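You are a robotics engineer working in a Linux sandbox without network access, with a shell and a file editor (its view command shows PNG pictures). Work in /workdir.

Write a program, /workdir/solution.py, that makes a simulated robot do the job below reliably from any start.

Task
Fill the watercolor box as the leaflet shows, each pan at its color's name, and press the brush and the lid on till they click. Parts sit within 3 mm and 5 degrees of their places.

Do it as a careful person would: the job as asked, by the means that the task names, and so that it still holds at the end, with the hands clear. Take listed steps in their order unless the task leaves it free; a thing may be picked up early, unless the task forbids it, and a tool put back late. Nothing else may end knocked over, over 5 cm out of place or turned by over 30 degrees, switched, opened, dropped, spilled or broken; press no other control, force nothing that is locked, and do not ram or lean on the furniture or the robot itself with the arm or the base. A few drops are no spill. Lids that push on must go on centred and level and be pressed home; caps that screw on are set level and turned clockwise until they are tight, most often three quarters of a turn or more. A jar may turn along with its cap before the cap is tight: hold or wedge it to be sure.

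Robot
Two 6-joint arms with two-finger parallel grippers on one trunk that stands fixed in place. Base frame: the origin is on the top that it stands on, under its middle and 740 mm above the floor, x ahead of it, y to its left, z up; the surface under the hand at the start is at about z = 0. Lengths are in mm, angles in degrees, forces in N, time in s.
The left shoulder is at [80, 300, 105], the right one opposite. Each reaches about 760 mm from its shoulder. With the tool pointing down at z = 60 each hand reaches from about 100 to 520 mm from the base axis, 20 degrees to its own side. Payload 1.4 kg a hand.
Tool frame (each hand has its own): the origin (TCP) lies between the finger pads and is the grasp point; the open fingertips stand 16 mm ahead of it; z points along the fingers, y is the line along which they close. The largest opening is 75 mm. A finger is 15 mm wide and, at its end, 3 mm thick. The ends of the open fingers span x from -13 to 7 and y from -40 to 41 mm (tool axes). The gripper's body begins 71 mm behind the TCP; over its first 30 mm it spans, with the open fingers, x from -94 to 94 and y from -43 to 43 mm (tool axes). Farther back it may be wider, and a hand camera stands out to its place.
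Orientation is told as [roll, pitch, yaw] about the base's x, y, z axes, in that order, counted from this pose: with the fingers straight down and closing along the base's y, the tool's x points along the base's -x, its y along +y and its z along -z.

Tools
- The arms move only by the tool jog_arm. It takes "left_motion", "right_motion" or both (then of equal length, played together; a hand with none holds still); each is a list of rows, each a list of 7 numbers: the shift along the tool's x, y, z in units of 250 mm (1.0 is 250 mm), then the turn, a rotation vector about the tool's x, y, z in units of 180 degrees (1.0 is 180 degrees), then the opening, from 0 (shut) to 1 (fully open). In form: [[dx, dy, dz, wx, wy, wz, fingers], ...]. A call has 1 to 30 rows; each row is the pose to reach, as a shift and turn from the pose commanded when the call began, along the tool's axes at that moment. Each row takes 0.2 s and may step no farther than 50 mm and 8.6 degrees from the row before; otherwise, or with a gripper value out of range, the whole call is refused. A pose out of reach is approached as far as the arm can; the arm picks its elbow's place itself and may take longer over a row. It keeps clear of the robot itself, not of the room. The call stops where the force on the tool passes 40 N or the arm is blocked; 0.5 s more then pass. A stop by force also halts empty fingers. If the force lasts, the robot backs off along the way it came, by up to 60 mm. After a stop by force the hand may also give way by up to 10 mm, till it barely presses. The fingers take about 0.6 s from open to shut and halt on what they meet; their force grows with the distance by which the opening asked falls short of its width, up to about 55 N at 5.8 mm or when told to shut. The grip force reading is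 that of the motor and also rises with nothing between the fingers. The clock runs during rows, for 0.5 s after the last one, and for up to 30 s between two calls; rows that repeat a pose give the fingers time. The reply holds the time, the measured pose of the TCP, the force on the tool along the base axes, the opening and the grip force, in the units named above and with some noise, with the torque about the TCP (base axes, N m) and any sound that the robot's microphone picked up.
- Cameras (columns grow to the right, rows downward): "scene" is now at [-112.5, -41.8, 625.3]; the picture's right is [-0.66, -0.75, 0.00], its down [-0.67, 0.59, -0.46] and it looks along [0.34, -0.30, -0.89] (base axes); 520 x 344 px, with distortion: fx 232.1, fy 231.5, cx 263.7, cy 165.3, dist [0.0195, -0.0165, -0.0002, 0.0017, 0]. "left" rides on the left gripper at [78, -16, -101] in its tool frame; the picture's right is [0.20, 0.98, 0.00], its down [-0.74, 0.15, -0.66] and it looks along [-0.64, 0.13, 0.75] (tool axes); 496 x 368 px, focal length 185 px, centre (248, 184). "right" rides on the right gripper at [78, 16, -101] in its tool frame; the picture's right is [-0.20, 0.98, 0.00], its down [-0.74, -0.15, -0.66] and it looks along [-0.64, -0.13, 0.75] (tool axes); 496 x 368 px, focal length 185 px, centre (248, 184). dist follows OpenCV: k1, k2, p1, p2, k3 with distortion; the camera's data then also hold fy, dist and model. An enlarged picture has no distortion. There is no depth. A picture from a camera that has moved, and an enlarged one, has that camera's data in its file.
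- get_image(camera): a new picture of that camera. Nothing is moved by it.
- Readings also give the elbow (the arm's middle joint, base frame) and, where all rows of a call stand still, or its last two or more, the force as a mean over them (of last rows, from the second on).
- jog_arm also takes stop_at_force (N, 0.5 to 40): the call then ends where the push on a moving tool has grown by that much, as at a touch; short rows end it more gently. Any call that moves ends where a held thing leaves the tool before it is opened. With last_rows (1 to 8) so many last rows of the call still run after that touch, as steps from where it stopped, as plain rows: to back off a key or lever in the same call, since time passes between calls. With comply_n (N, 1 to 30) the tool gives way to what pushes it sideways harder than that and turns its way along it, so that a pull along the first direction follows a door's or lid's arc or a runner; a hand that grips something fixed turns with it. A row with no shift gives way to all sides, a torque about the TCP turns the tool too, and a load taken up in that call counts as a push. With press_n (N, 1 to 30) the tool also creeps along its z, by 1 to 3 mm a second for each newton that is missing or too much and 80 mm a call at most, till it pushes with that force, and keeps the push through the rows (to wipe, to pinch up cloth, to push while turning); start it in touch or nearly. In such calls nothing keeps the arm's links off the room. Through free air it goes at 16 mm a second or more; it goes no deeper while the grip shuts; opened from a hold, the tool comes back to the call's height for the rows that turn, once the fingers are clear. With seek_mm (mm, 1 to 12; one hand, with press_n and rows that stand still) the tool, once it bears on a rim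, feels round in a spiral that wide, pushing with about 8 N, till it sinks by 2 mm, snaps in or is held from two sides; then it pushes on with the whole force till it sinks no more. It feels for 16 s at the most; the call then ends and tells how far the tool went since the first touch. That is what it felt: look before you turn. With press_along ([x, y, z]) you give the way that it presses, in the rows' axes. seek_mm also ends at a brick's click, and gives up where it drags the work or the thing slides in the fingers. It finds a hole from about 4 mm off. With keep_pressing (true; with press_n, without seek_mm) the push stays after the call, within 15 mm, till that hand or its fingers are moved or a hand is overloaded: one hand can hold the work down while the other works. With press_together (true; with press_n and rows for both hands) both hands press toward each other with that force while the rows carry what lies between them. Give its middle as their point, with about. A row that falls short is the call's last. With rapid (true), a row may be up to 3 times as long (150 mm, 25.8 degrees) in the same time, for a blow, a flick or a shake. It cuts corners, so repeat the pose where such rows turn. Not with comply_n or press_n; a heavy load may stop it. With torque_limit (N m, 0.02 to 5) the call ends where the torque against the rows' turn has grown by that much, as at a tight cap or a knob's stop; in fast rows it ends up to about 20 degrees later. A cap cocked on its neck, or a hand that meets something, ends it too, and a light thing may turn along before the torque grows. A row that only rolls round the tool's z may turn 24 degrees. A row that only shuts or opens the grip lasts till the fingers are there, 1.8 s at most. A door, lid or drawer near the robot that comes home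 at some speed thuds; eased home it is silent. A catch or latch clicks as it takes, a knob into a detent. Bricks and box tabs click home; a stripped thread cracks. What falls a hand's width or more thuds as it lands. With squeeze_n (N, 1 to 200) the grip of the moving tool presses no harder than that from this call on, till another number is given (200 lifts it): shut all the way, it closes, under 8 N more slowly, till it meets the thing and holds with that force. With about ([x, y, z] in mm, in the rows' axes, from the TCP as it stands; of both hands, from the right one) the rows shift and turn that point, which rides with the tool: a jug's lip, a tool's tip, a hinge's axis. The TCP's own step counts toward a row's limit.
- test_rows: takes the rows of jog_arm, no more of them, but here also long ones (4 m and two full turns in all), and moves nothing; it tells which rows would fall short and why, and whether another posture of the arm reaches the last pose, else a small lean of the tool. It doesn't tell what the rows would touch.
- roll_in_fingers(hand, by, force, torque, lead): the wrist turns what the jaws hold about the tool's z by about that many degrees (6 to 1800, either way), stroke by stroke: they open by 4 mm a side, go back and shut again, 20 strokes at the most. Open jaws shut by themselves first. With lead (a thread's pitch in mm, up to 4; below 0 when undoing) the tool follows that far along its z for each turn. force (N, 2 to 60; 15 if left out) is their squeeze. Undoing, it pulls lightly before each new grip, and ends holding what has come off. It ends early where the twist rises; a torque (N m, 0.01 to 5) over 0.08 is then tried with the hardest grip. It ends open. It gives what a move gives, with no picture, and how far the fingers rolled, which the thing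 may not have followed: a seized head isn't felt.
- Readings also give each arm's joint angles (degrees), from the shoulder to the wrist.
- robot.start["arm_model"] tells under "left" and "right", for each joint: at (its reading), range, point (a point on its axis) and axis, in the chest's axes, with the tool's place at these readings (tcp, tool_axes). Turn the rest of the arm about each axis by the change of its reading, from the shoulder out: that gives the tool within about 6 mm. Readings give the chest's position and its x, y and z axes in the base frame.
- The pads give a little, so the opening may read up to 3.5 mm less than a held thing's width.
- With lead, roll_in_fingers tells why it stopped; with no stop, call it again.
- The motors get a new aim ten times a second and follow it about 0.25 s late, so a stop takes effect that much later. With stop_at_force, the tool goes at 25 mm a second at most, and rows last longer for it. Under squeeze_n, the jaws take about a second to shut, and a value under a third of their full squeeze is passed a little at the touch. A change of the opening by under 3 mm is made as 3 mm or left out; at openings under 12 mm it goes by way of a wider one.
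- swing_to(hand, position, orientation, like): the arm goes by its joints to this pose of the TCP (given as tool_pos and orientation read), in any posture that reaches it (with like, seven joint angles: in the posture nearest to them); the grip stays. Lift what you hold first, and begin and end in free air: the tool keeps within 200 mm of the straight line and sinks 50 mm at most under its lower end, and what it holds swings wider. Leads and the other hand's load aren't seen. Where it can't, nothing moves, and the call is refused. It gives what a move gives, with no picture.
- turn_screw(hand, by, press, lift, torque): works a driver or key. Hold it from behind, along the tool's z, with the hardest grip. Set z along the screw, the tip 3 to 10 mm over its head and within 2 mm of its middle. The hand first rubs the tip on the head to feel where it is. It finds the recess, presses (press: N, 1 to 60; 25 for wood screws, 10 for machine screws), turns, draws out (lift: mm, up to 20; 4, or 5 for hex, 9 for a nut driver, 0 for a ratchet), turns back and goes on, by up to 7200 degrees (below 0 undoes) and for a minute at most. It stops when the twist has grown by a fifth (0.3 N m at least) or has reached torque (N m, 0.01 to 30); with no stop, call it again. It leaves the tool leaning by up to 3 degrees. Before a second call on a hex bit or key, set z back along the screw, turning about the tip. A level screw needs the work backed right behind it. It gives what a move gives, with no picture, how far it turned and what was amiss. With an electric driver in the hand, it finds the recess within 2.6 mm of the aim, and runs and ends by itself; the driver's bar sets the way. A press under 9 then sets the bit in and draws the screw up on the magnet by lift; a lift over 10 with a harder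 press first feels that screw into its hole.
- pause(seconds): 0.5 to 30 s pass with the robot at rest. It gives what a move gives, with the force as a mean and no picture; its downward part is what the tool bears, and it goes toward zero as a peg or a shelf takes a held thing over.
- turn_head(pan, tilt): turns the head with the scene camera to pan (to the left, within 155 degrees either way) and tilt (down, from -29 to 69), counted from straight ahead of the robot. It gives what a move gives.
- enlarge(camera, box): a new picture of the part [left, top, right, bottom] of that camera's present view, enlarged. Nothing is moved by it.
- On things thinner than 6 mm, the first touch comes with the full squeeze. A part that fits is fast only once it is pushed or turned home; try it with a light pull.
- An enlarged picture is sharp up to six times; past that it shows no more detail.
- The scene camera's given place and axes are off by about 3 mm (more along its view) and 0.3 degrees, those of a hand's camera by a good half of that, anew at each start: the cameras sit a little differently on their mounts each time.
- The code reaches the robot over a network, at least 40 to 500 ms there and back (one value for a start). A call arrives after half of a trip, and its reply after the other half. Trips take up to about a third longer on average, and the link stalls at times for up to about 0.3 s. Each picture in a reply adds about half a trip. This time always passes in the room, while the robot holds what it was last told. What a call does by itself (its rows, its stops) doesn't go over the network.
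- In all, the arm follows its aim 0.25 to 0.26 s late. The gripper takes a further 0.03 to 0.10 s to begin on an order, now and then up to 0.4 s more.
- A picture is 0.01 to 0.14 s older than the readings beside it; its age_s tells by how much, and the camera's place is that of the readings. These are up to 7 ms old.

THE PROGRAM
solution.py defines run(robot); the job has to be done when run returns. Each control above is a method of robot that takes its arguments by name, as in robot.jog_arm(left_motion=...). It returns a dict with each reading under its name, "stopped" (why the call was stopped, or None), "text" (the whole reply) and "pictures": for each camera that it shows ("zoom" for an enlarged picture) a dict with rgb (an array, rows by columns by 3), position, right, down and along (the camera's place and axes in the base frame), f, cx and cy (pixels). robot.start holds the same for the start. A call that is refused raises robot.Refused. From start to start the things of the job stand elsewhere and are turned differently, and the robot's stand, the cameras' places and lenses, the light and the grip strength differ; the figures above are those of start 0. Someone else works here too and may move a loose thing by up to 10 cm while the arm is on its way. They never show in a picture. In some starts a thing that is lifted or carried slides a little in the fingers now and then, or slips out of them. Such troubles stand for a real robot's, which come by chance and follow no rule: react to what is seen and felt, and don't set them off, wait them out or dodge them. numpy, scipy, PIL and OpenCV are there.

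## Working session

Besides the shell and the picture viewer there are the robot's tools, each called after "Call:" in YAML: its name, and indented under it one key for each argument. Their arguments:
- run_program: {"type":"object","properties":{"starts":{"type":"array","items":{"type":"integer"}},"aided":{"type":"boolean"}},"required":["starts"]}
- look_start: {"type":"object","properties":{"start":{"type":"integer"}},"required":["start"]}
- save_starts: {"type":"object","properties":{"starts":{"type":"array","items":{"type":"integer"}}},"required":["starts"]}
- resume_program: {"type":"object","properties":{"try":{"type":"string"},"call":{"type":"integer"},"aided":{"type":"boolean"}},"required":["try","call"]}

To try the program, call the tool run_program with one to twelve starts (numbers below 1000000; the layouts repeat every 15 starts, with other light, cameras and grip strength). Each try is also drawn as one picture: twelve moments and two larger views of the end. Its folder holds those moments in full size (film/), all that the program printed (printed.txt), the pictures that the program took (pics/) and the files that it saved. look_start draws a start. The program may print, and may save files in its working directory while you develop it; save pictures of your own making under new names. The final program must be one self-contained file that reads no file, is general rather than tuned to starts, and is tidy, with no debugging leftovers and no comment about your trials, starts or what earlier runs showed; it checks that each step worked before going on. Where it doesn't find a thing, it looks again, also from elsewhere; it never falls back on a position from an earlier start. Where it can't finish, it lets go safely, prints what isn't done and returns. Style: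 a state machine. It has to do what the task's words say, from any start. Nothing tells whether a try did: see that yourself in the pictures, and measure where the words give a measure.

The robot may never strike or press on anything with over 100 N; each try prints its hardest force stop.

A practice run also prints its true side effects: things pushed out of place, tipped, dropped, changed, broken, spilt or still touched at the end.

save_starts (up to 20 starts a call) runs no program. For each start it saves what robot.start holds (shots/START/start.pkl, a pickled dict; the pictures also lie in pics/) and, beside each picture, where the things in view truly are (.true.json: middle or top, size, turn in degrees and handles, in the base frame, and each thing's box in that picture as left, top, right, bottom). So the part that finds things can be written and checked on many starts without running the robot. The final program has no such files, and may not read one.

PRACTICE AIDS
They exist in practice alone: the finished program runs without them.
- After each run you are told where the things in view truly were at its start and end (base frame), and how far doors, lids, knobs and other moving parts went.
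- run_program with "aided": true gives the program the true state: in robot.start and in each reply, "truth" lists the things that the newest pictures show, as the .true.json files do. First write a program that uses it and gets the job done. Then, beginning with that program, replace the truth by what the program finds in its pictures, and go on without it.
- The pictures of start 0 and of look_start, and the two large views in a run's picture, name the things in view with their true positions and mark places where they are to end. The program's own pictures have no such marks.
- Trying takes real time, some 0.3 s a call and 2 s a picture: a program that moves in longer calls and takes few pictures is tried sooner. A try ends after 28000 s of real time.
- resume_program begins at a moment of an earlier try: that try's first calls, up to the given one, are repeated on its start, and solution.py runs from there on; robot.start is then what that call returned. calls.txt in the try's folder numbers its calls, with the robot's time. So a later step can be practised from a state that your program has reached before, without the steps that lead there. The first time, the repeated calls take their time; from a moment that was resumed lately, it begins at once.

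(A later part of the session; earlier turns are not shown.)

Call:
run_program:
  starts: [15,16,18,19,21,23,24,25,27,28]
  aided: true

```text
start 15: the program ran to its end; ended at 193 s after 101 calls; force stops 0; side effects: none; picture: runs/051_start15/film.png
truly, at the start (base frame, mm): watercolor tray middle [293.0, -309.0, 14.0], turned -90.0 degrees; yellow paint pan middle [185.0, 10.0, 7.0], turned -116.0 degrees; orange paint pan middle [109.0, -27.0, 7.0], turned -58.0 degrees; red paint pan middle [260.0, -6.0, 7.0], turned 47.0 degrees; pink paint pan middle [267.0, 71.0, 7.0], turned 133.0 degrees; purple paint pan middle [109.0, 43.0, 7.0], turned 160.0 degrees; blue paint pan middle [439.0, -116.0, 7.0], turned -81.0 degrees; teal paint pan middle [318.0, -84.0, 7.0], turned -160.0 degrees; green paint pan middle [189.0, -204.0, 7.0], turned 171.0 degrees; brown paint pan middle [224.0, -95.0, 7.0], turned 74.0 degrees; black paint pan middle [372.0, -134.0, 7.0], turned -128.0 degrees; amber vial middle [147.0, -271.0, 15.0], turned 74.0 degrees; steel water cup middle [432.0, -270.0, 14.0], turned -76.0 degrees; square mixing dish middle [419.0, 50.0, 9.0], turned -57.0 degrees; travel brush middle [430.0, -419.0, 17.0], turned -75.0 degrees; clear lid middle [208.0, -689.0, 30.0], turned 37.0 degrees
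truly, at the end (base frame, mm): watercolor tray middle [293.0, -309.0, 14.0], turned -90.0 degrees; yellow paint pan middle [185.0, 10.0, 7.0], turned -116.0 degrees; orange paint pan middle [109.0, -27.0, 7.0], turned -58.0 degrees; red paint pan middle [260.0, -6.0, 7.0], turned 47.0 degrees; pink paint pan middle [267.0, 71.0, 7.0], turned 133.0 degrees; purple paint pan middle [109.0, 43.0, 7.0], turned 160.0 degrees; blue paint pan middle [439.0, -116.0, 7.0], turned -81.0 degrees; teal paint pan middle [318.0, -84.0, 7.0], turned -160.0 degrees; green paint pan middle [189.0, -204.0, 7.0], turned 171.0 degrees; brown paint pan middle [224.0, -95.0, 7.0], turned 74.0 degrees; black paint pan middle [372.0, -134.0, 7.0], turned -128.0 degrees; amber vial middle [327.0, -362.0, 23.0], turned -53.0 degrees; steel water cup middle [432.0, -270.0, 14.0], turned -76.0 degrees; square mixing dish middle [419.0, 50.0, 9.0], turned -57.0 degrees; travel brush middle [430.0, -419.0, 17.0], turned -75.0 degrees; clear lid middle [208.0, -689.0, 30.0], turned 37.0 degrees
vial: FAULT dropped
vial: FAULT dropped
Not done: orange, pink, yellow, red, purple, teal, brown, blue, green, black, dish, cup, brush, lid
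real 348 sim 193

start 16: the program ran to its end; ended at 277 s after 137 calls; force stops 0; side effects: none; picture: runs/051_start16/film.png
truly, at the start (base frame, mm): watercolor tray middle [533.0, 147.0, 14.0], turned -15.0 degrees; yellow paint pan middle [248.0, 9.0, 7.0], turned 32.0 degrees; orange paint pan middle [467.0, -32.0, 7.0], turned 101.0 degrees; red paint pan middle [98.0, 9.0, 7.0], turned 53.0 degrees; pink paint pan middle [295.0, -72.0, 7.0], turned -159.0 degrees; purple paint pan middle [327.0, -157.0, 7.0], turned 27.0 degrees; blue paint pan middle [213.0, 189.0, 7.0], turned 10.0 degrees; teal paint pan middle [263.0, 118.0, 7.0], turned 28.0 degrees; green paint pan middle [298.0, 66.0, 7.0], turned -28.0 degrees; brown paint pan middle [368.0, 61.0, 7.0], turned 154.0 degrees; black paint pan middle [135.0, 199.0, 7.0], turned -26.0 degrees; amber vial middle [526.0, 386.0, 15.0], turned 61.0 degrees; steel water cup middle [292.0, 225.0, 14.0], turned -165.0 degrees; square mixing dish middle [109.0, 130.0, 9.0], turned -3.0 degrees; travel brush middle [385.0, 310.0, 17.0], turned 68.0 degrees; clear lid middle [697.0, 395.0, 30.0], turned 143.0 degrees
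truly, at the end (base frame, mm): watercolor tray middle [533.0, 147.0, 14.0], turned -15.0 degrees; yellow paint pan middle [248.0, 9.0, 7.0], turned 32.0 degrees; orange paint pan middle [467.0, -32.0, 7.0], turned 101.0 degrees; red paint pan middle [98.0, 9.0, 7.0], turned 53.0 degrees; pink paint pan middle [295.0, -72.0, 7.0], turned -159.0 degrees; purple paint pan middle [327.0, -157.0, 7.0], turned 27.0 degrees; blue paint pan middle [213.0, 189.0, 7.0], turned 10.0 degrees; teal paint pan middle [263.0, 118.0, 7.0], turned 28.0 degrees; green paint pan middle [298.0, 66.0, 7.0], turned -28.0 degrees; brown paint pan middle [368.0, 61.0, 7.0], turned 154.0 degrees; black paint pan middle [135.0, 199.0, 7.0], turned -26.0 degrees; amber vial middle [593.0, 167.0, 23.0], turned 84.0 degrees; steel water cup middle [292.0, 225.0, 14.0], turned -165.0 degrees; square mixing dish middle [109.0, 130.0, 9.0], turned -3.0 degrees; travel brush middle [385.0, 310.0, 17.0], turned 68.0 degrees; clear lid middle [697.0, 395.0, 30.0], turned 143.0 degrees
vial: FAULT dropped
vial: FAULT dropped
Not done: orange, pink, yellow, red, purple, teal, brown, blue, green, black, dish, cup, brush, lid
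real 583 sim 277

start 18: the program ran to its end; ended at 375 s after 185 calls; force stops 0; side effects: none; picture: runs/051_start18/film.png
truly, at the start (base frame, mm): watercolor tray middle [239.0, -251.0, 14.0], turned -84.0 degrees; yellow paint pan middle [277.0, 25.0, 7.0], turned -158.0 degrees; orange paint pan middle [199.0, -62.0, 7.0], turned 176.0 degrees; red paint pan middle [385.0, 115.0, 7.0], turned 82.0 degrees; pink paint pan middle [109.0, 100.0, 7.0], turned -164.0 degrees; purple paint pan middle [171.0, 134.0, 7.0], turned -14.0 degrees; blue paint pan middle [435.0, -63.0, 7.0], turned -100.0 degrees; teal paint pan middle [336.0, -9.0, 7.0], turned -88.0 degrees; green paint pan middle [267.0, -58.0, 7.0], turned -100.0 degrees; brown paint pan middle [38.0, -114.0, 7.0], turned 83.0 degrees; black paint pan middle [420.0, 2.0, 7.0], turned 151.0 degrees; amber vial middle [92.0, -52.0, 15.0], turned -75.0 degrees; steel water cup middle [414.0, -133.0, 14.0], turned 164.0 degrees; square mixing dish middle [483.0, 35.0, 9.0], turned 108.0 degrees; travel brush middle [404.0, -401.0, 17.0], turned -84.0 degrees; clear lid middle [253.0, -592.0, 30.0], turned 90.0 degrees
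truly, at the end (base frame, mm): watercolor tray middle [239.0, -251.0, 14.0], turned -84.0 degrees; yellow paint pan middle [277.0, 25.0, 7.0], turned -158.0 degrees; orange paint pan middle [199.0, -62.0, 7.0], turned 176.0 degrees; red paint pan middle [385.0, 115.0, 7.0], turned 82.0 degrees; pink paint pan middle [109.0, 100.0, 7.0], turned -164.0 degrees; purple paint pan middle [171.0, 134.0, 7.0], turned -14.0 degrees; blue paint pan middle [435.0, -63.0, 7.0], turned -100.0 degrees; teal paint pan middle [336.0, -9.0, 7.0], turned -88.0 degrees; green paint pan middle [267.0, -58.0, 7.0], turned -100.0 degrees; brown paint pan middle [38.0, -114.0, 7.0], turned 83.0 degrees; black paint pan middle [420.0, 2.0, 7.0], turned 151.0 degrees; amber vial middle [279.0, -300.0, 23.0], turned -1.0 degrees; steel water cup middle [414.0, -133.0, 14.0], turned 164.0 degrees; square mixing dish middle [483.0, 35.0, 9.0], turned 108.0 degrees; travel brush middle [404.0, -401.0, 17.0], turned -84.0 degrees; clear lid middle [253.0, -592.0, 30.0], turned 90.0 degrees
vial: FAULT dropped
vial: FAULT dropped
Not done: orange, pink, yellow, red, purple, teal, brown, blue, green, black, dish, cup, brush, lid
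real 659 sim 375

start 19: the program ran to its end; ended at 171 s after 76 calls; force stops 0; side effects: none; picture: runs/051_start19/film.png
truly, at the start (base frame, mm): watercolor tray middle [503.0, -43.0, 14.0], turned 3.0 degrees; yellow paint pan middle [261.0, 21.0, 7.0], turned 17.0 degrees; orange paint pan middle [255.0, -67.0, 7.0], turned -18.0 degrees; red paint pan middle [92.0, 121.0, 7.0], turned -107.0 degrees; pink paint pan middle [166.0, 50.0, 7.0], turned 99.0 degrees; purple paint pan middle [213.0, -175.0, 7.0], turned 117.0 degrees; blue paint pan middle [377.0, 112.0, 7.0], turned -41.0 degrees; teal paint pan middle [298.0, 92.0, 7.0], turned 89.0 degrees; green paint pan middle [321.0, -53.0, 7.0], turned -34.0 degrees; brown paint pan middle [334.0, -215.0, 7.0], turned -112.0 degrees; black paint pan middle [316.0, 41.0, 7.0], turned -18.0 degrees; amber vial middle [285.0, 137.0, 15.0], turned 15.0 degrees; steel water cup middle [420.0, -163.0, 14.0], turned -75.0 degrees; square mixing dish middle [105.0, -48.0, 9.0], turned 77.0 degrees; travel brush middle [605.0, 118.0, 17.0], turned -29.0 degrees; clear lid middle [785.0, -20.0, 30.0], turned 83.0 degrees
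truly, at the end (base frame, mm): watercolor tray middle [503.0, -43.0, 14.0], turned 3.0 degrees; yellow paint pan middle [261.0, 21.0, 7.0], turned 17.0 degrees; orange paint pan middle [255.0, -67.0, 7.0], turned -18.0 degrees; red paint pan middle [92.0, 121.0, 7.0], turned -107.0 degrees; pink paint pan middle [166.0, 50.0, 7.0], turned 99.0 degrees; purple paint pan middle [213.0, -175.0, 7.0], turned 117.0 degrees; blue paint pan middle [377.0, 112.0, 7.0], turned -41.0 degrees; teal paint pan middle [298.0, 92.0, 7.0], turned 89.0 degrees; green paint pan middle [321.0, -53.0, 7.0], turned -34.0 degrees; brown paint pan middle [334.0, -215.0, 7.0], turned -112.0 degrees; black paint pan middle [316.0, 41.0, 7.0], turned -18.0 degrees; amber vial middle [467.0, 75.0, 15.0], turned 0.0 degrees; steel water cup middle [420.0, -163.0, 14.0], turned -75.0 degrees; square mixing dish middle [105.0, -48.0, 9.0], turned 77.0 degrees; travel brush middle [605.0, 118.0, 17.0], turned -29.0 degrees; clear lid middle [785.0, -20.0, 30.0], turned 83.0 degrees
vial: FAULT dropped
vial: no hand gets at it as it seems to lie
vial: no hand gets at it as it seems to lie
Not done: orange, pink, yellow, red, purple, teal, brown, blue, green, black, vial, dish, cup, brush, lid
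real 376 sim 165

start 21: the program ran to its end; ended at 356 s after 206 calls; force stops 0; side effects: none; picture: runs/051_start21/film.png
truly, at the start (base frame, mm): watercolor tray middle [508.0, -145.0, 14.0], turned 74.0 degrees; yellow paint pan middle [254.0, 7.0, 7.0], turned -137.0 degrees; orange paint pan middle [243.0, -83.0, 7.0], turned -20.0 degrees; red paint pan middle [167.0, 90.0, 7.0], turned 95.0 degrees; pink paint pan middle [92.0, 24.0, 7.0], turned 81.0 degrees; purple paint pan middle [242.0, -137.0, 7.0], turned 76.0 degrees; blue paint pan middle [343.0, 133.0, 7.0], turned -59.0 degrees; teal paint pan middle [340.0, 66.0, 7.0], turned -6.0 degrees; green paint pan middle [346.0, -34.0, 7.0], turned -20.0 degrees; brown paint pan middle [317.0, -138.0, 7.0], turned -63.0 degrees; black paint pan middle [193.0, 17.0, 7.0], turned 10.0 degrees; amber vial middle [182.0, -144.0, 15.0], turned -66.0 degrees; steel water cup middle [409.0, 110.0, 14.0], turned -33.0 degrees; square mixing dish middle [239.0, 149.0, 9.0], turned 10.0 degrees; travel brush middle [534.0, 63.0, 17.0], turned 1.0 degrees; clear lid middle [785.0, -134.0, 30.0], turned -142.0 degrees
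truly, at the end (base frame, mm): watercolor tray middle [433.0, -215.0, 14.0], turned 71.0 degrees; yellow paint pan middle [254.0, 8.0, 7.0], turned -138.0 degrees; orange paint pan middle [243.0, -83.0, 7.0], turned -20.0 degrees; red paint pan middle [167.0, 90.0, 7.0], turned 95.0 degrees; pink paint pan middle [92.0, 24.0, 7.0], turned 81.0 degrees; purple paint pan middle [242.0, -137.0, 7.0], turned 76.0 degrees; blue paint pan middle [343.0, 133.0, 7.0], turned -59.0 degrees; teal paint pan middle [340.0, 66.0, 7.0], turned -6.0 degrees; green paint pan middle [346.0, -34.0, 7.0], turned -20.0 degrees; brown paint pan middle [317.0, -138.0, 7.0], turned -63.0 degrees; black paint pan middle [192.0, 17.0, 7.0], turned 8.0 degrees; amber vial middle [418.0, -153.0, 23.0], turned 61.0 degrees; steel water cup middle [409.0, 110.0, 14.0], turned -33.0 degrees; square mixing dish middle [239.0, 149.0, 9.0], turned 10.0 degrees; travel brush middle [534.0, 63.0, 17.0], turned 1.0 degrees; clear lid middle [785.0, -134.0, 30.0], turned -142.0 degrees
vial: FAULT dropped
vial: FAULT dropped
Not done: orange, pink, yellow, red, purple, teal, brown, blue, green, black, dish, cup, brush, lid
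real 683 sim 356

start 23: the program ran to its end; ended at 110 s after 75 calls; force stops 0; side effects: none; picture: runs/051_start23/film.png
truly, at the start (base frame, mm): watercolor tray middle [284.0, -302.0, 14.0], turned -91.0 degrees; yellow paint pan middle [282.0, -38.0, 7.0], turned -173.0 degrees; orange paint pan middle [116.0, -61.0, 7.0], turned -113.0 degrees; red paint pan middle [384.0, 5.0, 7.0], turned 74.0 degrees; pink paint pan middle [342.0, 120.0, 7.0], turned 10.0 degrees; purple paint pan middle [227.0, 53.0, 7.0], turned -161.0 degrees; blue paint pan middle [444.0, -85.0, 7.0], turned -96.0 degrees; teal paint pan middle [374.0, -101.0, 7.0], turned -77.0 degrees; green paint pan middle [279.0, -131.0, 7.0], turned -105.0 degrees; brown paint pan middle [112.0, -154.0, 7.0], turned 110.0 degrees; black paint pan middle [400.0, -162.0, 7.0], turned -107.0 degrees; amber vial middle [326.0, -489.0, 15.0], turned 83.0 degrees; steel water cup middle [458.0, 15.0, 14.0], turned -119.0 degrees; square mixing dish middle [133.0, -243.0, 9.0], turned -96.0 degrees; travel brush middle [444.0, -300.0, 17.0], turned -91.0 degrees; clear lid middle [286.0, -628.0, 30.0], turned -6.0 degrees
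truly, at the end (base frame, mm): watercolor tray middle [285.0, -302.0, 14.0], turned -91.0 degrees; yellow paint pan middle [282.0, -38.0, 7.0], turned -173.0 degrees; orange paint pan middle [116.0, -61.0, 7.0], turned -113.0 degrees; red paint pan middle [384.0, 5.0, 7.0], turned 74.0 degrees; pink paint pan middle [342.0, 120.0, 7.0], turned 10.0 degrees; purple paint pan middle [227.0, 53.0, 7.0], turned -161.0 degrees; blue paint pan middle [444.0, -85.0, 7.0], turned -96.0 degrees; teal paint pan middle [374.0, -101.0, 7.0], turned -77.0 degrees; green paint pan middle [279.0, -131.0, 7.0], turned -105.0 degrees; brown paint pan middle [112.0, -154.0, 7.0], turned 110.0 degrees; black paint pan middle [400.0, -162.0, 7.0], turned -107.0 degrees; amber vial middle [319.0, -356.0, 23.0], turned -26.0 degrees; steel water cup middle [458.0, 15.0, 14.0], turned -119.0 degrees; square mixing dish middle [133.0, -243.0, 9.0], turned -96.0 degrees; travel brush middle [444.0, -300.0, 17.0], turned -91.0 degrees; clear lid middle [286.0, -628.0, 30.0], turned -6.0 degrees
vial: FAULT dropped
Not done: orange, pink, yellow, red, purple, teal, brown, blue, green, black, dish, cup, brush, lid
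real 275 sim 110

start 24: the program ran to its end; ended at 273 s after 169 calls; force stops 0; side effects: none; picture: runs/051_start24/film.png
truly, at the start (base frame, mm): watercolor tray middle [210.0, -241.0, 14.0], turned -88.0 degrees; yellow paint pan middle [244.0, 15.0, 7.0], turned -124.0 degrees; orange paint pan middle [169.0, 24.0, 7.0], turned -56.0 degrees; red paint pan middle [435.0, 24.0, 7.0], turned -122.0 degrees; pink paint pan middle [249.0, 74.0, 7.0], turned -44.0 degrees; purple paint pan middle [145.0, 89.0, 7.0], turned -150.0 degrees; blue paint pan middle [283.0, -70.0, 7.0], turned -2.0 degrees; teal paint pan middle [351.0, -123.0, 7.0], turned 132.0 degrees; green paint pan middle [215.0, -53.0, 7.0], turned 173.0 degrees; brown paint pan middle [79.0, -165.0, 7.0], turned -25.0 degrees; black paint pan middle [332.0, -41.0, 7.0], turned -67.0 degrees; amber vial middle [353.0, -325.0, 15.0], turned 171.0 degrees; steel water cup middle [43.0, -94.0, 14.0], turned 170.0 degrees; square mixing dish middle [251.0, 169.0, 9.0], turned -1.0 degrees; travel brush middle [398.0, -221.0, 17.0], turned -87.0 degrees; clear lid middle [309.0, -590.0, 30.0], turned 179.0 degrees
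truly, at the end (base frame, mm): watercolor tray middle [210.0, -241.0, 14.0], turned -88.0 degrees; yellow paint pan middle [244.0, 15.0, 7.0], turned -124.0 degrees; orange paint pan middle [169.0, 24.0, 7.0], turned -56.0 degrees; red paint pan middle [435.0, 24.0, 7.0], turned -122.0 degrees; pink paint pan middle [249.0, 74.0, 7.0], turned -44.0 degrees; purple paint pan middle [145.0, 89.0, 7.0], turned -150.0 degrees; blue paint pan middle [283.0, -70.0, 7.0], turned -2.0 degrees; teal paint pan middle [351.0, -123.0, 7.0], turned 132.0 degrees; green paint pan middle [215.0, -53.0, 7.0], turned 173.0 degrees; brown paint pan middle [79.0, -165.0, 7.0], turned -25.0 degrees; black paint pan middle [332.0, -41.0, 7.0], turned -67.0 degrees; amber vial middle [247.0, -293.0, 23.0], turned 134.0 degrees; steel water cup middle [43.0, -94.0, 14.0], turned 170.0 degrees; square mixing dish middle [251.0, 169.0, 9.0], turned -1.0 degrees; travel brush middle [398.0, -221.0, 17.0], turned -87.0 degrees; clear lid middle [309.0, -590.0, 30.0], turned 179.0 degrees
vial: FAULT dropped
vial: FAULT dropped
Not done: orange, pink, yellow, red, purple, teal, brown, blue, green, black, dish, cup, brush, lid
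real 566 sim 273

start 25: the program ran to its end; ended at 414 s after 249 calls; force stops 0; side effects: none; picture: runs/051_start25/film.png
truly, at the start (base frame, mm): watercolor tray middle [457.0, -87.0, 14.0], turned -108.0 degrees; yellow paint pan middle [191.0, -163.0, 7.0], turned -118.0 degrees; orange paint pan middle [185.0, -268.0, 7.0], turned 166.0 degrees; red paint pan middle [67.0, 121.0, 7.0], turned 161.0 degrees; pink paint pan middle [79.0, -27.0, 7.0], turned -107.0 degrees; purple paint pan middle [53.0, -152.0, 7.0], turned -33.0 degrees; blue paint pan middle [301.0, 85.0, 7.0], turned -42.0 degrees; teal paint pan middle [243.0, 144.0, 7.0], turned 31.0 degrees; green paint pan middle [207.0, -6.0, 7.0], turned -3.0 degrees; brown paint pan middle [279.0, -102.0, 7.0], turned -76.0 degrees; black paint pan middle [122.0, 114.0, 7.0], turned -152.0 degrees; amber vial middle [358.0, 113.0, 15.0], turned -35.0 degrees; steel water cup middle [271.0, -18.0, 14.0], turned -121.0 degrees; square mixing dish middle [197.0, 232.0, 9.0], turned 154.0 degrees; clear lid middle [752.0, 42.0, 30.0], turned 7.0 degrees; leaflet middle [588.0, 252.0, 143.0], turned 10.0 degrees
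truly, at the end (base frame, mm): watercolor tray middle [396.0, -170.0, 14.0], turned -108.0 degrees; yellow paint pan middle [191.0, -163.0, 7.0], turned -118.0 degrees; orange paint pan middle [185.0, -268.0, 7.0], turned 166.0 degrees; red paint pan middle [67.0, 121.0, 7.0], turned 161.0 degrees; pink paint pan middle [79.0, -27.0, 7.0], turned -107.0 degrees; purple paint pan middle [53.0, -152.0, 7.0], turned -33.0 degrees; blue paint pan middle [301.0, 85.0, 7.0], turned -42.0 degrees; teal paint pan middle [243.0, 144.0, 7.0], turned 31.0 degrees; green paint pan middle [207.0, -6.0, 7.0], turned -3.0 degrees; brown paint pan middle [279.0, -102.0, 7.0], turned -76.0 degrees; black paint pan middle [122.0, 114.0, 7.0], turned -152.0 degrees; amber vial middle [412.0, -232.0, 23.0], turned -164.0 degrees; steel water cup middle [271.0, -18.0, 14.0], turned -121.0 degrees; square mixing dish middle [197.0, 232.0, 9.0], turned 154.0 degrees; travel brush middle [495.0, 129.0, 17.0], turned 5.0 degrees; clear lid middle [752.0, 42.0, 30.0], turned 7.0 degrees
vial: FAULT dropped
vial: FAULT dropped
Not done: orange, pink, yellow, red, purple, teal, brown, blue, green, black, dish, cup, brush, lid
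real 750 sim 414

start 27: the program ran to its end; ended at 288 s after 196 calls; force stops 0; side effects: none; picture: runs/051_start27/film.png
truly, at the start (base frame, mm): watercolor tray middle [274.0, -252.0, 14.0], turned -93.0 degrees; yellow paint pan middle [249.0, 75.0, 7.0], turned -119.0 degrees; orange paint pan middle [89.0, 44.0, 7.0], turned 13.0 degrees; red paint pan middle [344.0, 92.0, 7.0], turned -77.0 degrees; pink paint pan middle [210.0, 210.0, 7.0], turned 99.0 degrees; purple paint pan middle [196.0, 117.0, 7.0], turned -15.0 degrees; blue paint pan middle [443.0, -91.0, 7.0], turned -7.0 degrees; teal paint pan middle [282.0, -71.0, 7.0], turned -155.0 degrees; green paint pan middle [369.0, -58.0, 7.0], turned -48.0 degrees; brown paint pan middle [152.0, 8.0, 7.0], turned 172.0 degrees; black paint pan middle [301.0, 10.0, 7.0], turned 116.0 degrees; amber vial middle [456.0, -342.0, 15.0], turned -127.0 degrees; steel water cup middle [411.0, -183.0, 14.0], turned 24.0 degrees; square mixing dish middle [443.0, 195.0, 9.0], turned -9.0 degrees; travel brush middle [388.0, -330.0, 17.0], turned -90.0 degrees; clear lid middle [261.0, -568.0, 30.0], turned 177.0 degrees
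truly, at the end (base frame, mm): watercolor tray middle [274.0, -252.0, 14.0], turned -93.0 degrees; yellow paint pan middle [249.0, 75.0, 7.0], turned -119.0 degrees; orange paint pan middle [89.0, 44.0, 7.0], turned 13.0 degrees; red paint pan middle [344.0, 92.0, 7.0], turned -77.0 degrees; pink paint pan middle [210.0, 210.0, 7.0], turned 99.0 degrees; purple paint pan middle [196.0, 117.0, 7.0], turned -15.0 degrees; blue paint pan middle [443.0, -91.0, 7.0], turned -7.0 degrees; teal paint pan middle [282.0, -71.0, 7.0], turned -155.0 degrees; green paint pan middle [369.0, -58.0, 7.0], turned -48.0 degrees; brown paint pan middle [152.0, 8.0, 7.0], turned 172.0 degrees; black paint pan middle [301.0, 10.0, 7.0], turned 116.0 degrees; amber vial middle [307.0, -307.0, 23.0], turned -53.0 degrees; steel water cup middle [411.0, -183.0, 14.0], turned 24.0 degrees; square mixing dish middle [443.0, 195.0, 9.0], turned -9.0 degrees; travel brush middle [387.0, -330.0, 17.0], turned -90.0 degrees; clear lid middle [261.0, -568.0, 30.0], turned 177.0 degrees
vial: FAULT dropped
vial: FAULT dropped
Not done: orange, pink, yellow, red, purple, teal, brown, blue, green, black, dish, cup, brush, lid
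real 590 sim 288

start 28: the program ran to its end; ended at 286 s after 182 calls; force stops 0; side effects: none; picture: runs/051_start28/film.png
truly, at the start (base frame, mm): watercolor tray middle [223.0, -343.0, 14.0], turned 99.0 degrees; yellow paint pan middle [285.0, -143.0, 7.0], turned -101.0 degrees; orange paint pan middle [123.0, 8.0, 7.0], turned 72.0 degrees; red paint pan middle [380.0, 98.0, 7.0], turned -22.0 degrees; pink paint pan middle [389.0, 33.0, 7.0], turned 15.0 degrees; purple paint pan middle [270.0, 25.0, 7.0], turned 6.0 degrees; blue paint pan middle [362.0, -78.0, 7.0], turned -109.0 degrees; teal paint pan middle [405.0, -212.0, 7.0], turned 32.0 degrees; green paint pan middle [293.0, -72.0, 7.0], turned 80.0 degrees; brown paint pan middle [218.0, -71.0, 7.0], turned -53.0 degrees; black paint pan middle [435.0, -128.0, 7.0], turned 59.0 degrees; amber vial middle [571.0, -21.0, 15.0], turned 174.0 degrees; steel water cup middle [141.0, -82.0, 14.0], turned -33.0 degrees; square mixing dish middle [514.0, -54.0, 9.0], turned 27.0 degrees; travel brush middle [384.0, -419.0, 17.0], turned -118.0 degrees; clear lid middle [331.0, -677.0, 30.0], turned 178.0 degrees
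truly, at the end (base frame, mm): watercolor tray middle [223.0, -343.0, 14.0], turned 99.0 degrees; yellow paint pan middle [285.0, -143.0, 7.0], turned -101.0 degrees; orange paint pan middle [123.0, 8.0, 7.0], turned 72.0 degrees; red paint pan middle [380.0, 98.0, 7.0], turned -22.0 degrees; pink paint pan middle [389.0, 33.0, 7.0], turned 15.0 degrees; purple paint pan middle [270.0, 25.0, 7.0], turned 6.0 degrees; blue paint pan middle [363.0, -79.0, 7.0], turned -109.0 degrees; teal paint pan middle [405.0, -212.0, 7.0], turned 32.0 degrees; green paint pan middle [292.0, -72.0, 7.0], turned 80.0 degrees; brown paint pan middle [218.0, -71.0, 7.0], turned -53.0 degrees; black paint pan middle [435.0, -128.0, 7.0], turned 59.0 degrees; amber vial middle [180.0, -295.0, 23.0], turned 101.0 degrees; steel water cup middle [141.0, -82.0, 14.0], turned -33.0 degrees; square mixing dish middle [514.0, -54.0, 9.0], turned 27.0 degrees; travel brush middle [384.0, -419.0, 17.0], turned -118.0 degrees; clear lid middle [331.0, -677.0, 30.0], turned 178.0 degrees
vial: FAULT dropped
vial: FAULT dropped
vial: something lies where it was to be set down
Not done: orange, pink, yellow, red, purple, teal, brown, blue, green, black, dish, cup, brush, lid
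real 577 sim 286
```

```bash
cd /workdir/dev; for s in 15 16 18 21 23 24 25 27 28; do echo "== $s: $(grep -c INSPECT ../runs/051_start$s/log.txt) inspects; $(grep -E 'see_seated|seated' ../runs/051_start$s/log.txt | tail -1 | cut -c1-200)"; done; cut -c1-220 ../runs/051_start19/log.txt | tail -45
```

```text
== 15: 1 inspects;  100   187   seated 0.73 [-0.1 -0.6  1.   0.5  0.6  0. ] [ 0.  -1.  -0.2] true [327.0, -362.0, 23.0] yaw -53.0 tilt 0 z [8.0, 38.0]
== 16: 1 inspects;  136   270   seated 0.70 [ 0.5  2.3  0.1  1.7 -0.7  0.3] [-0.2 -0.2 -0.2] true [593.0, 167.0, 23.0] yaw 84.0 tilt 0 z [8.0, 38.0]
== 18: 1 inspects;  184   370   seated 0.94 [-0.   0.1 -0.1  1.2 -0.1 -0. ] [-0.1 -0.3 -0.2] true [279.0, -300.0, 23.0] yaw -1.0 tilt 0 z [8.0, 38.0]
== 21: 2 inspects;  205   353   seated 0.98 [ 0.2 -0.2 -0.  -0.2  0.6  0. ] [ 0.7 -0.6 -0.2] true [418.0, -153.0, 23.0] yaw 61.0 tilt 0 z [8.0, 38.0]
== 23: 0 inspects;   74   106   seated 0.83 [ 1.8 -1.4  1.7 -2.5 -2.2 -0.1] [ 0.4 -0.1 -0.2] true [319.0, -356.0, 23.0] yaw -26.0 tilt 0 z [8.0, 38.0]
== 24: 2 inspects;  168   270   seated 0.93 [-0.5  0.2  0.2 -0.1  0.3  0.1] [ 0.3  0.2 -0.2] true [247.0, -293.0, 23.0] yaw 134.0 tilt 0 z [8.0, 38.0]
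== 25: 1 inspects;  248   410   seated 0.93 [-0.5  0.3 -0.6  0.8  0.7  0. ] [ 1.  -0.6 -0.2] true [412.0, -232.0, 23.0] yaw -164.0 tilt 0 z [8.0, 38.0]
== 27: 2 inspects;  195   283   seated 0.66 [ 0.4  0.1  1.4  0.4 -0.5 -0. ] [ 0.2  0.8 -0.2] true [307.0, -307.0, 23.0] yaw -53.0 tilt 0 z [8.0, 38.0]
== 28: 2 inspects;  181   283   seated 0.85 [ 0.4 -0.3 -0.3 -0.5  0.   0.1] [ 1.1 -0.  -0.2] true [180.0, -295.0, 23.0] yaw 101.0 tilt 0 z [8.0, 38.0]
  42   117   astray 0.33/1.00/15 0.33 (554,-14,32.3|148) tilt 100 true [467.0, 75.0, 15.0] yaw 0.0 tilt 180 z [0.0, 30.0]
  42   117   see_astray False mid [538.3   4.2  28.8] tilt 0 true [467.0, 75.0, 15.0] yaw 0.0 tilt 180 z [0.0, 30.0]
  42   117 CHOOSE vial left
  42   117 FIND vial left
  43   124   go left True [  1. -40.  90.  83.   1.   1.]
  52   124   search vial:6
  52   124 INSPECT (472,78,0.0|0) true [467.0, 75.0, 15.0] yaw 0.0 tilt 180 z [0.0, 30.0]
  53   136   go left True [-26.  27.  81.  44.   2.   1.]
  54   136   see False 0.23/1.00/2 (472,78,0.0|0) (472,78,0.0|0) true [467.0, 75.0, 15.0] yaw 0.0 tilt 180 z [0.0, 30.0]
  55   136   see False 0.23/1.00/4 (472,78,0.0|0) (472,78,0.0|0) true [467.0, 75.0, 15.0] yaw 0.0 tilt 180 z [0.0, 30.0]
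  56   136   astray 0.92/1.00/15 0.88 (460,74,28.3|105) tilt 178 true [467.0, 75.0, 15.0] yaw 0.0 tilt 180 z [0.0, 30.0]
  56   136   see_astray True mid [459.6  74.5  13.3] tilt 178 true [467.0, 75.0, 15.0] yaw 0.0 tilt 180 z [0.0, 30.0]
  56   136 CHOOSE vial left
  56   136 PREPARE vial left
  56   136 !! vial: no hand gets at it as it seems to lie
  56   136 RECOVER vial left
  56   136 CHOOSE vial left
  56   136 INSPECT (460,74,28.3|-36) true [467.0, 75.0, 15.0] yaw 0.0 tilt 180 z [0.0, 30.0]
  57   142   go left True [-28.  49.  42.  76.   2.   1.]
  57   142   see False - (460,74,28.3|-36) (460,74,28.3|-36) true [467.0, 75.0, 15.0] yaw 0.0 tilt 180 z [0.0, 30.0]
  57   142   see False - (460,74,28.3|-36) (460,74,28.3|-36) true [467.0, 75.0, 15.0] yaw 0.0 tilt 180 z [0.0, 30.0]
  58   142   see_astray True mid [457.6  73.8  13.6] tilt 178 true [467.0, 75.0, 15.0] yaw 0.0 tilt 180 z [0.0, 30.0]
  58   142 CHOOSE vial left
  58   142 PREPARE vial left
  58   142 !! vial: no hand gets at it as it seems to lie
  58   142 RECOVER vial left
  58   142 CHOOSE vial left
  58   142 INSPECT (458,74,28.6|-33) true [467.0, 75.0, 15.0] yaw 0.0 tilt 180 z [0.0, 30.0]
  59   145   go left True [-28.  49.  44.  75.   2.   1.]
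  59   145   see False - (458,74,28.6|-33) (458,74,28.6|-33) true [467.0, 75.0, 15.0] yaw 0.0 tilt 180 z [0.0, 30.0]
  59   145   see False - (458,74,28.6|-33) (458,74,28.6|-33) true [467.0, 75.0, 15.0] yaw 0.0 tilt 180 z [0.0, 30.0]
  60   145   see_astray True mid [457.7  74.2  14.3] tilt 179 true [467.0, 75.0, 15.0] yaw 0.0 tilt 180 z [0.0, 30.0]
  60   145 CHOOSE vial left
  60   145 PREPARE vial left
  60   145 CHOOSE vial left
  60   145 SHOVE vial left
  60   145   stroke plan_to_shove [ 2.1 66.   0. ] left c0.8 at [-15.5 -16.1  39.2] lean 15 q [-16.  45.  58.  64.   1.   1.] 
  62   151   go left True [-16.  43.  54.  69.   1.   1.]
  67   165   go left True [ -1. -40.  90.  84.  -1.  -1.]
  76   165   leaflet (522,210,-2.2|-3) 1.00 tilt 0 
  76   165 CHOOSE vial left
  76   165 PREPARE vial left
  76   165 CHOOSE vial left
  76   165 FINISH vial left
  76   165 !! Not done: orange, pink, yellow, red, purple, teal, brown, blue, green, black, vial, dish, cup, brush, lid
```

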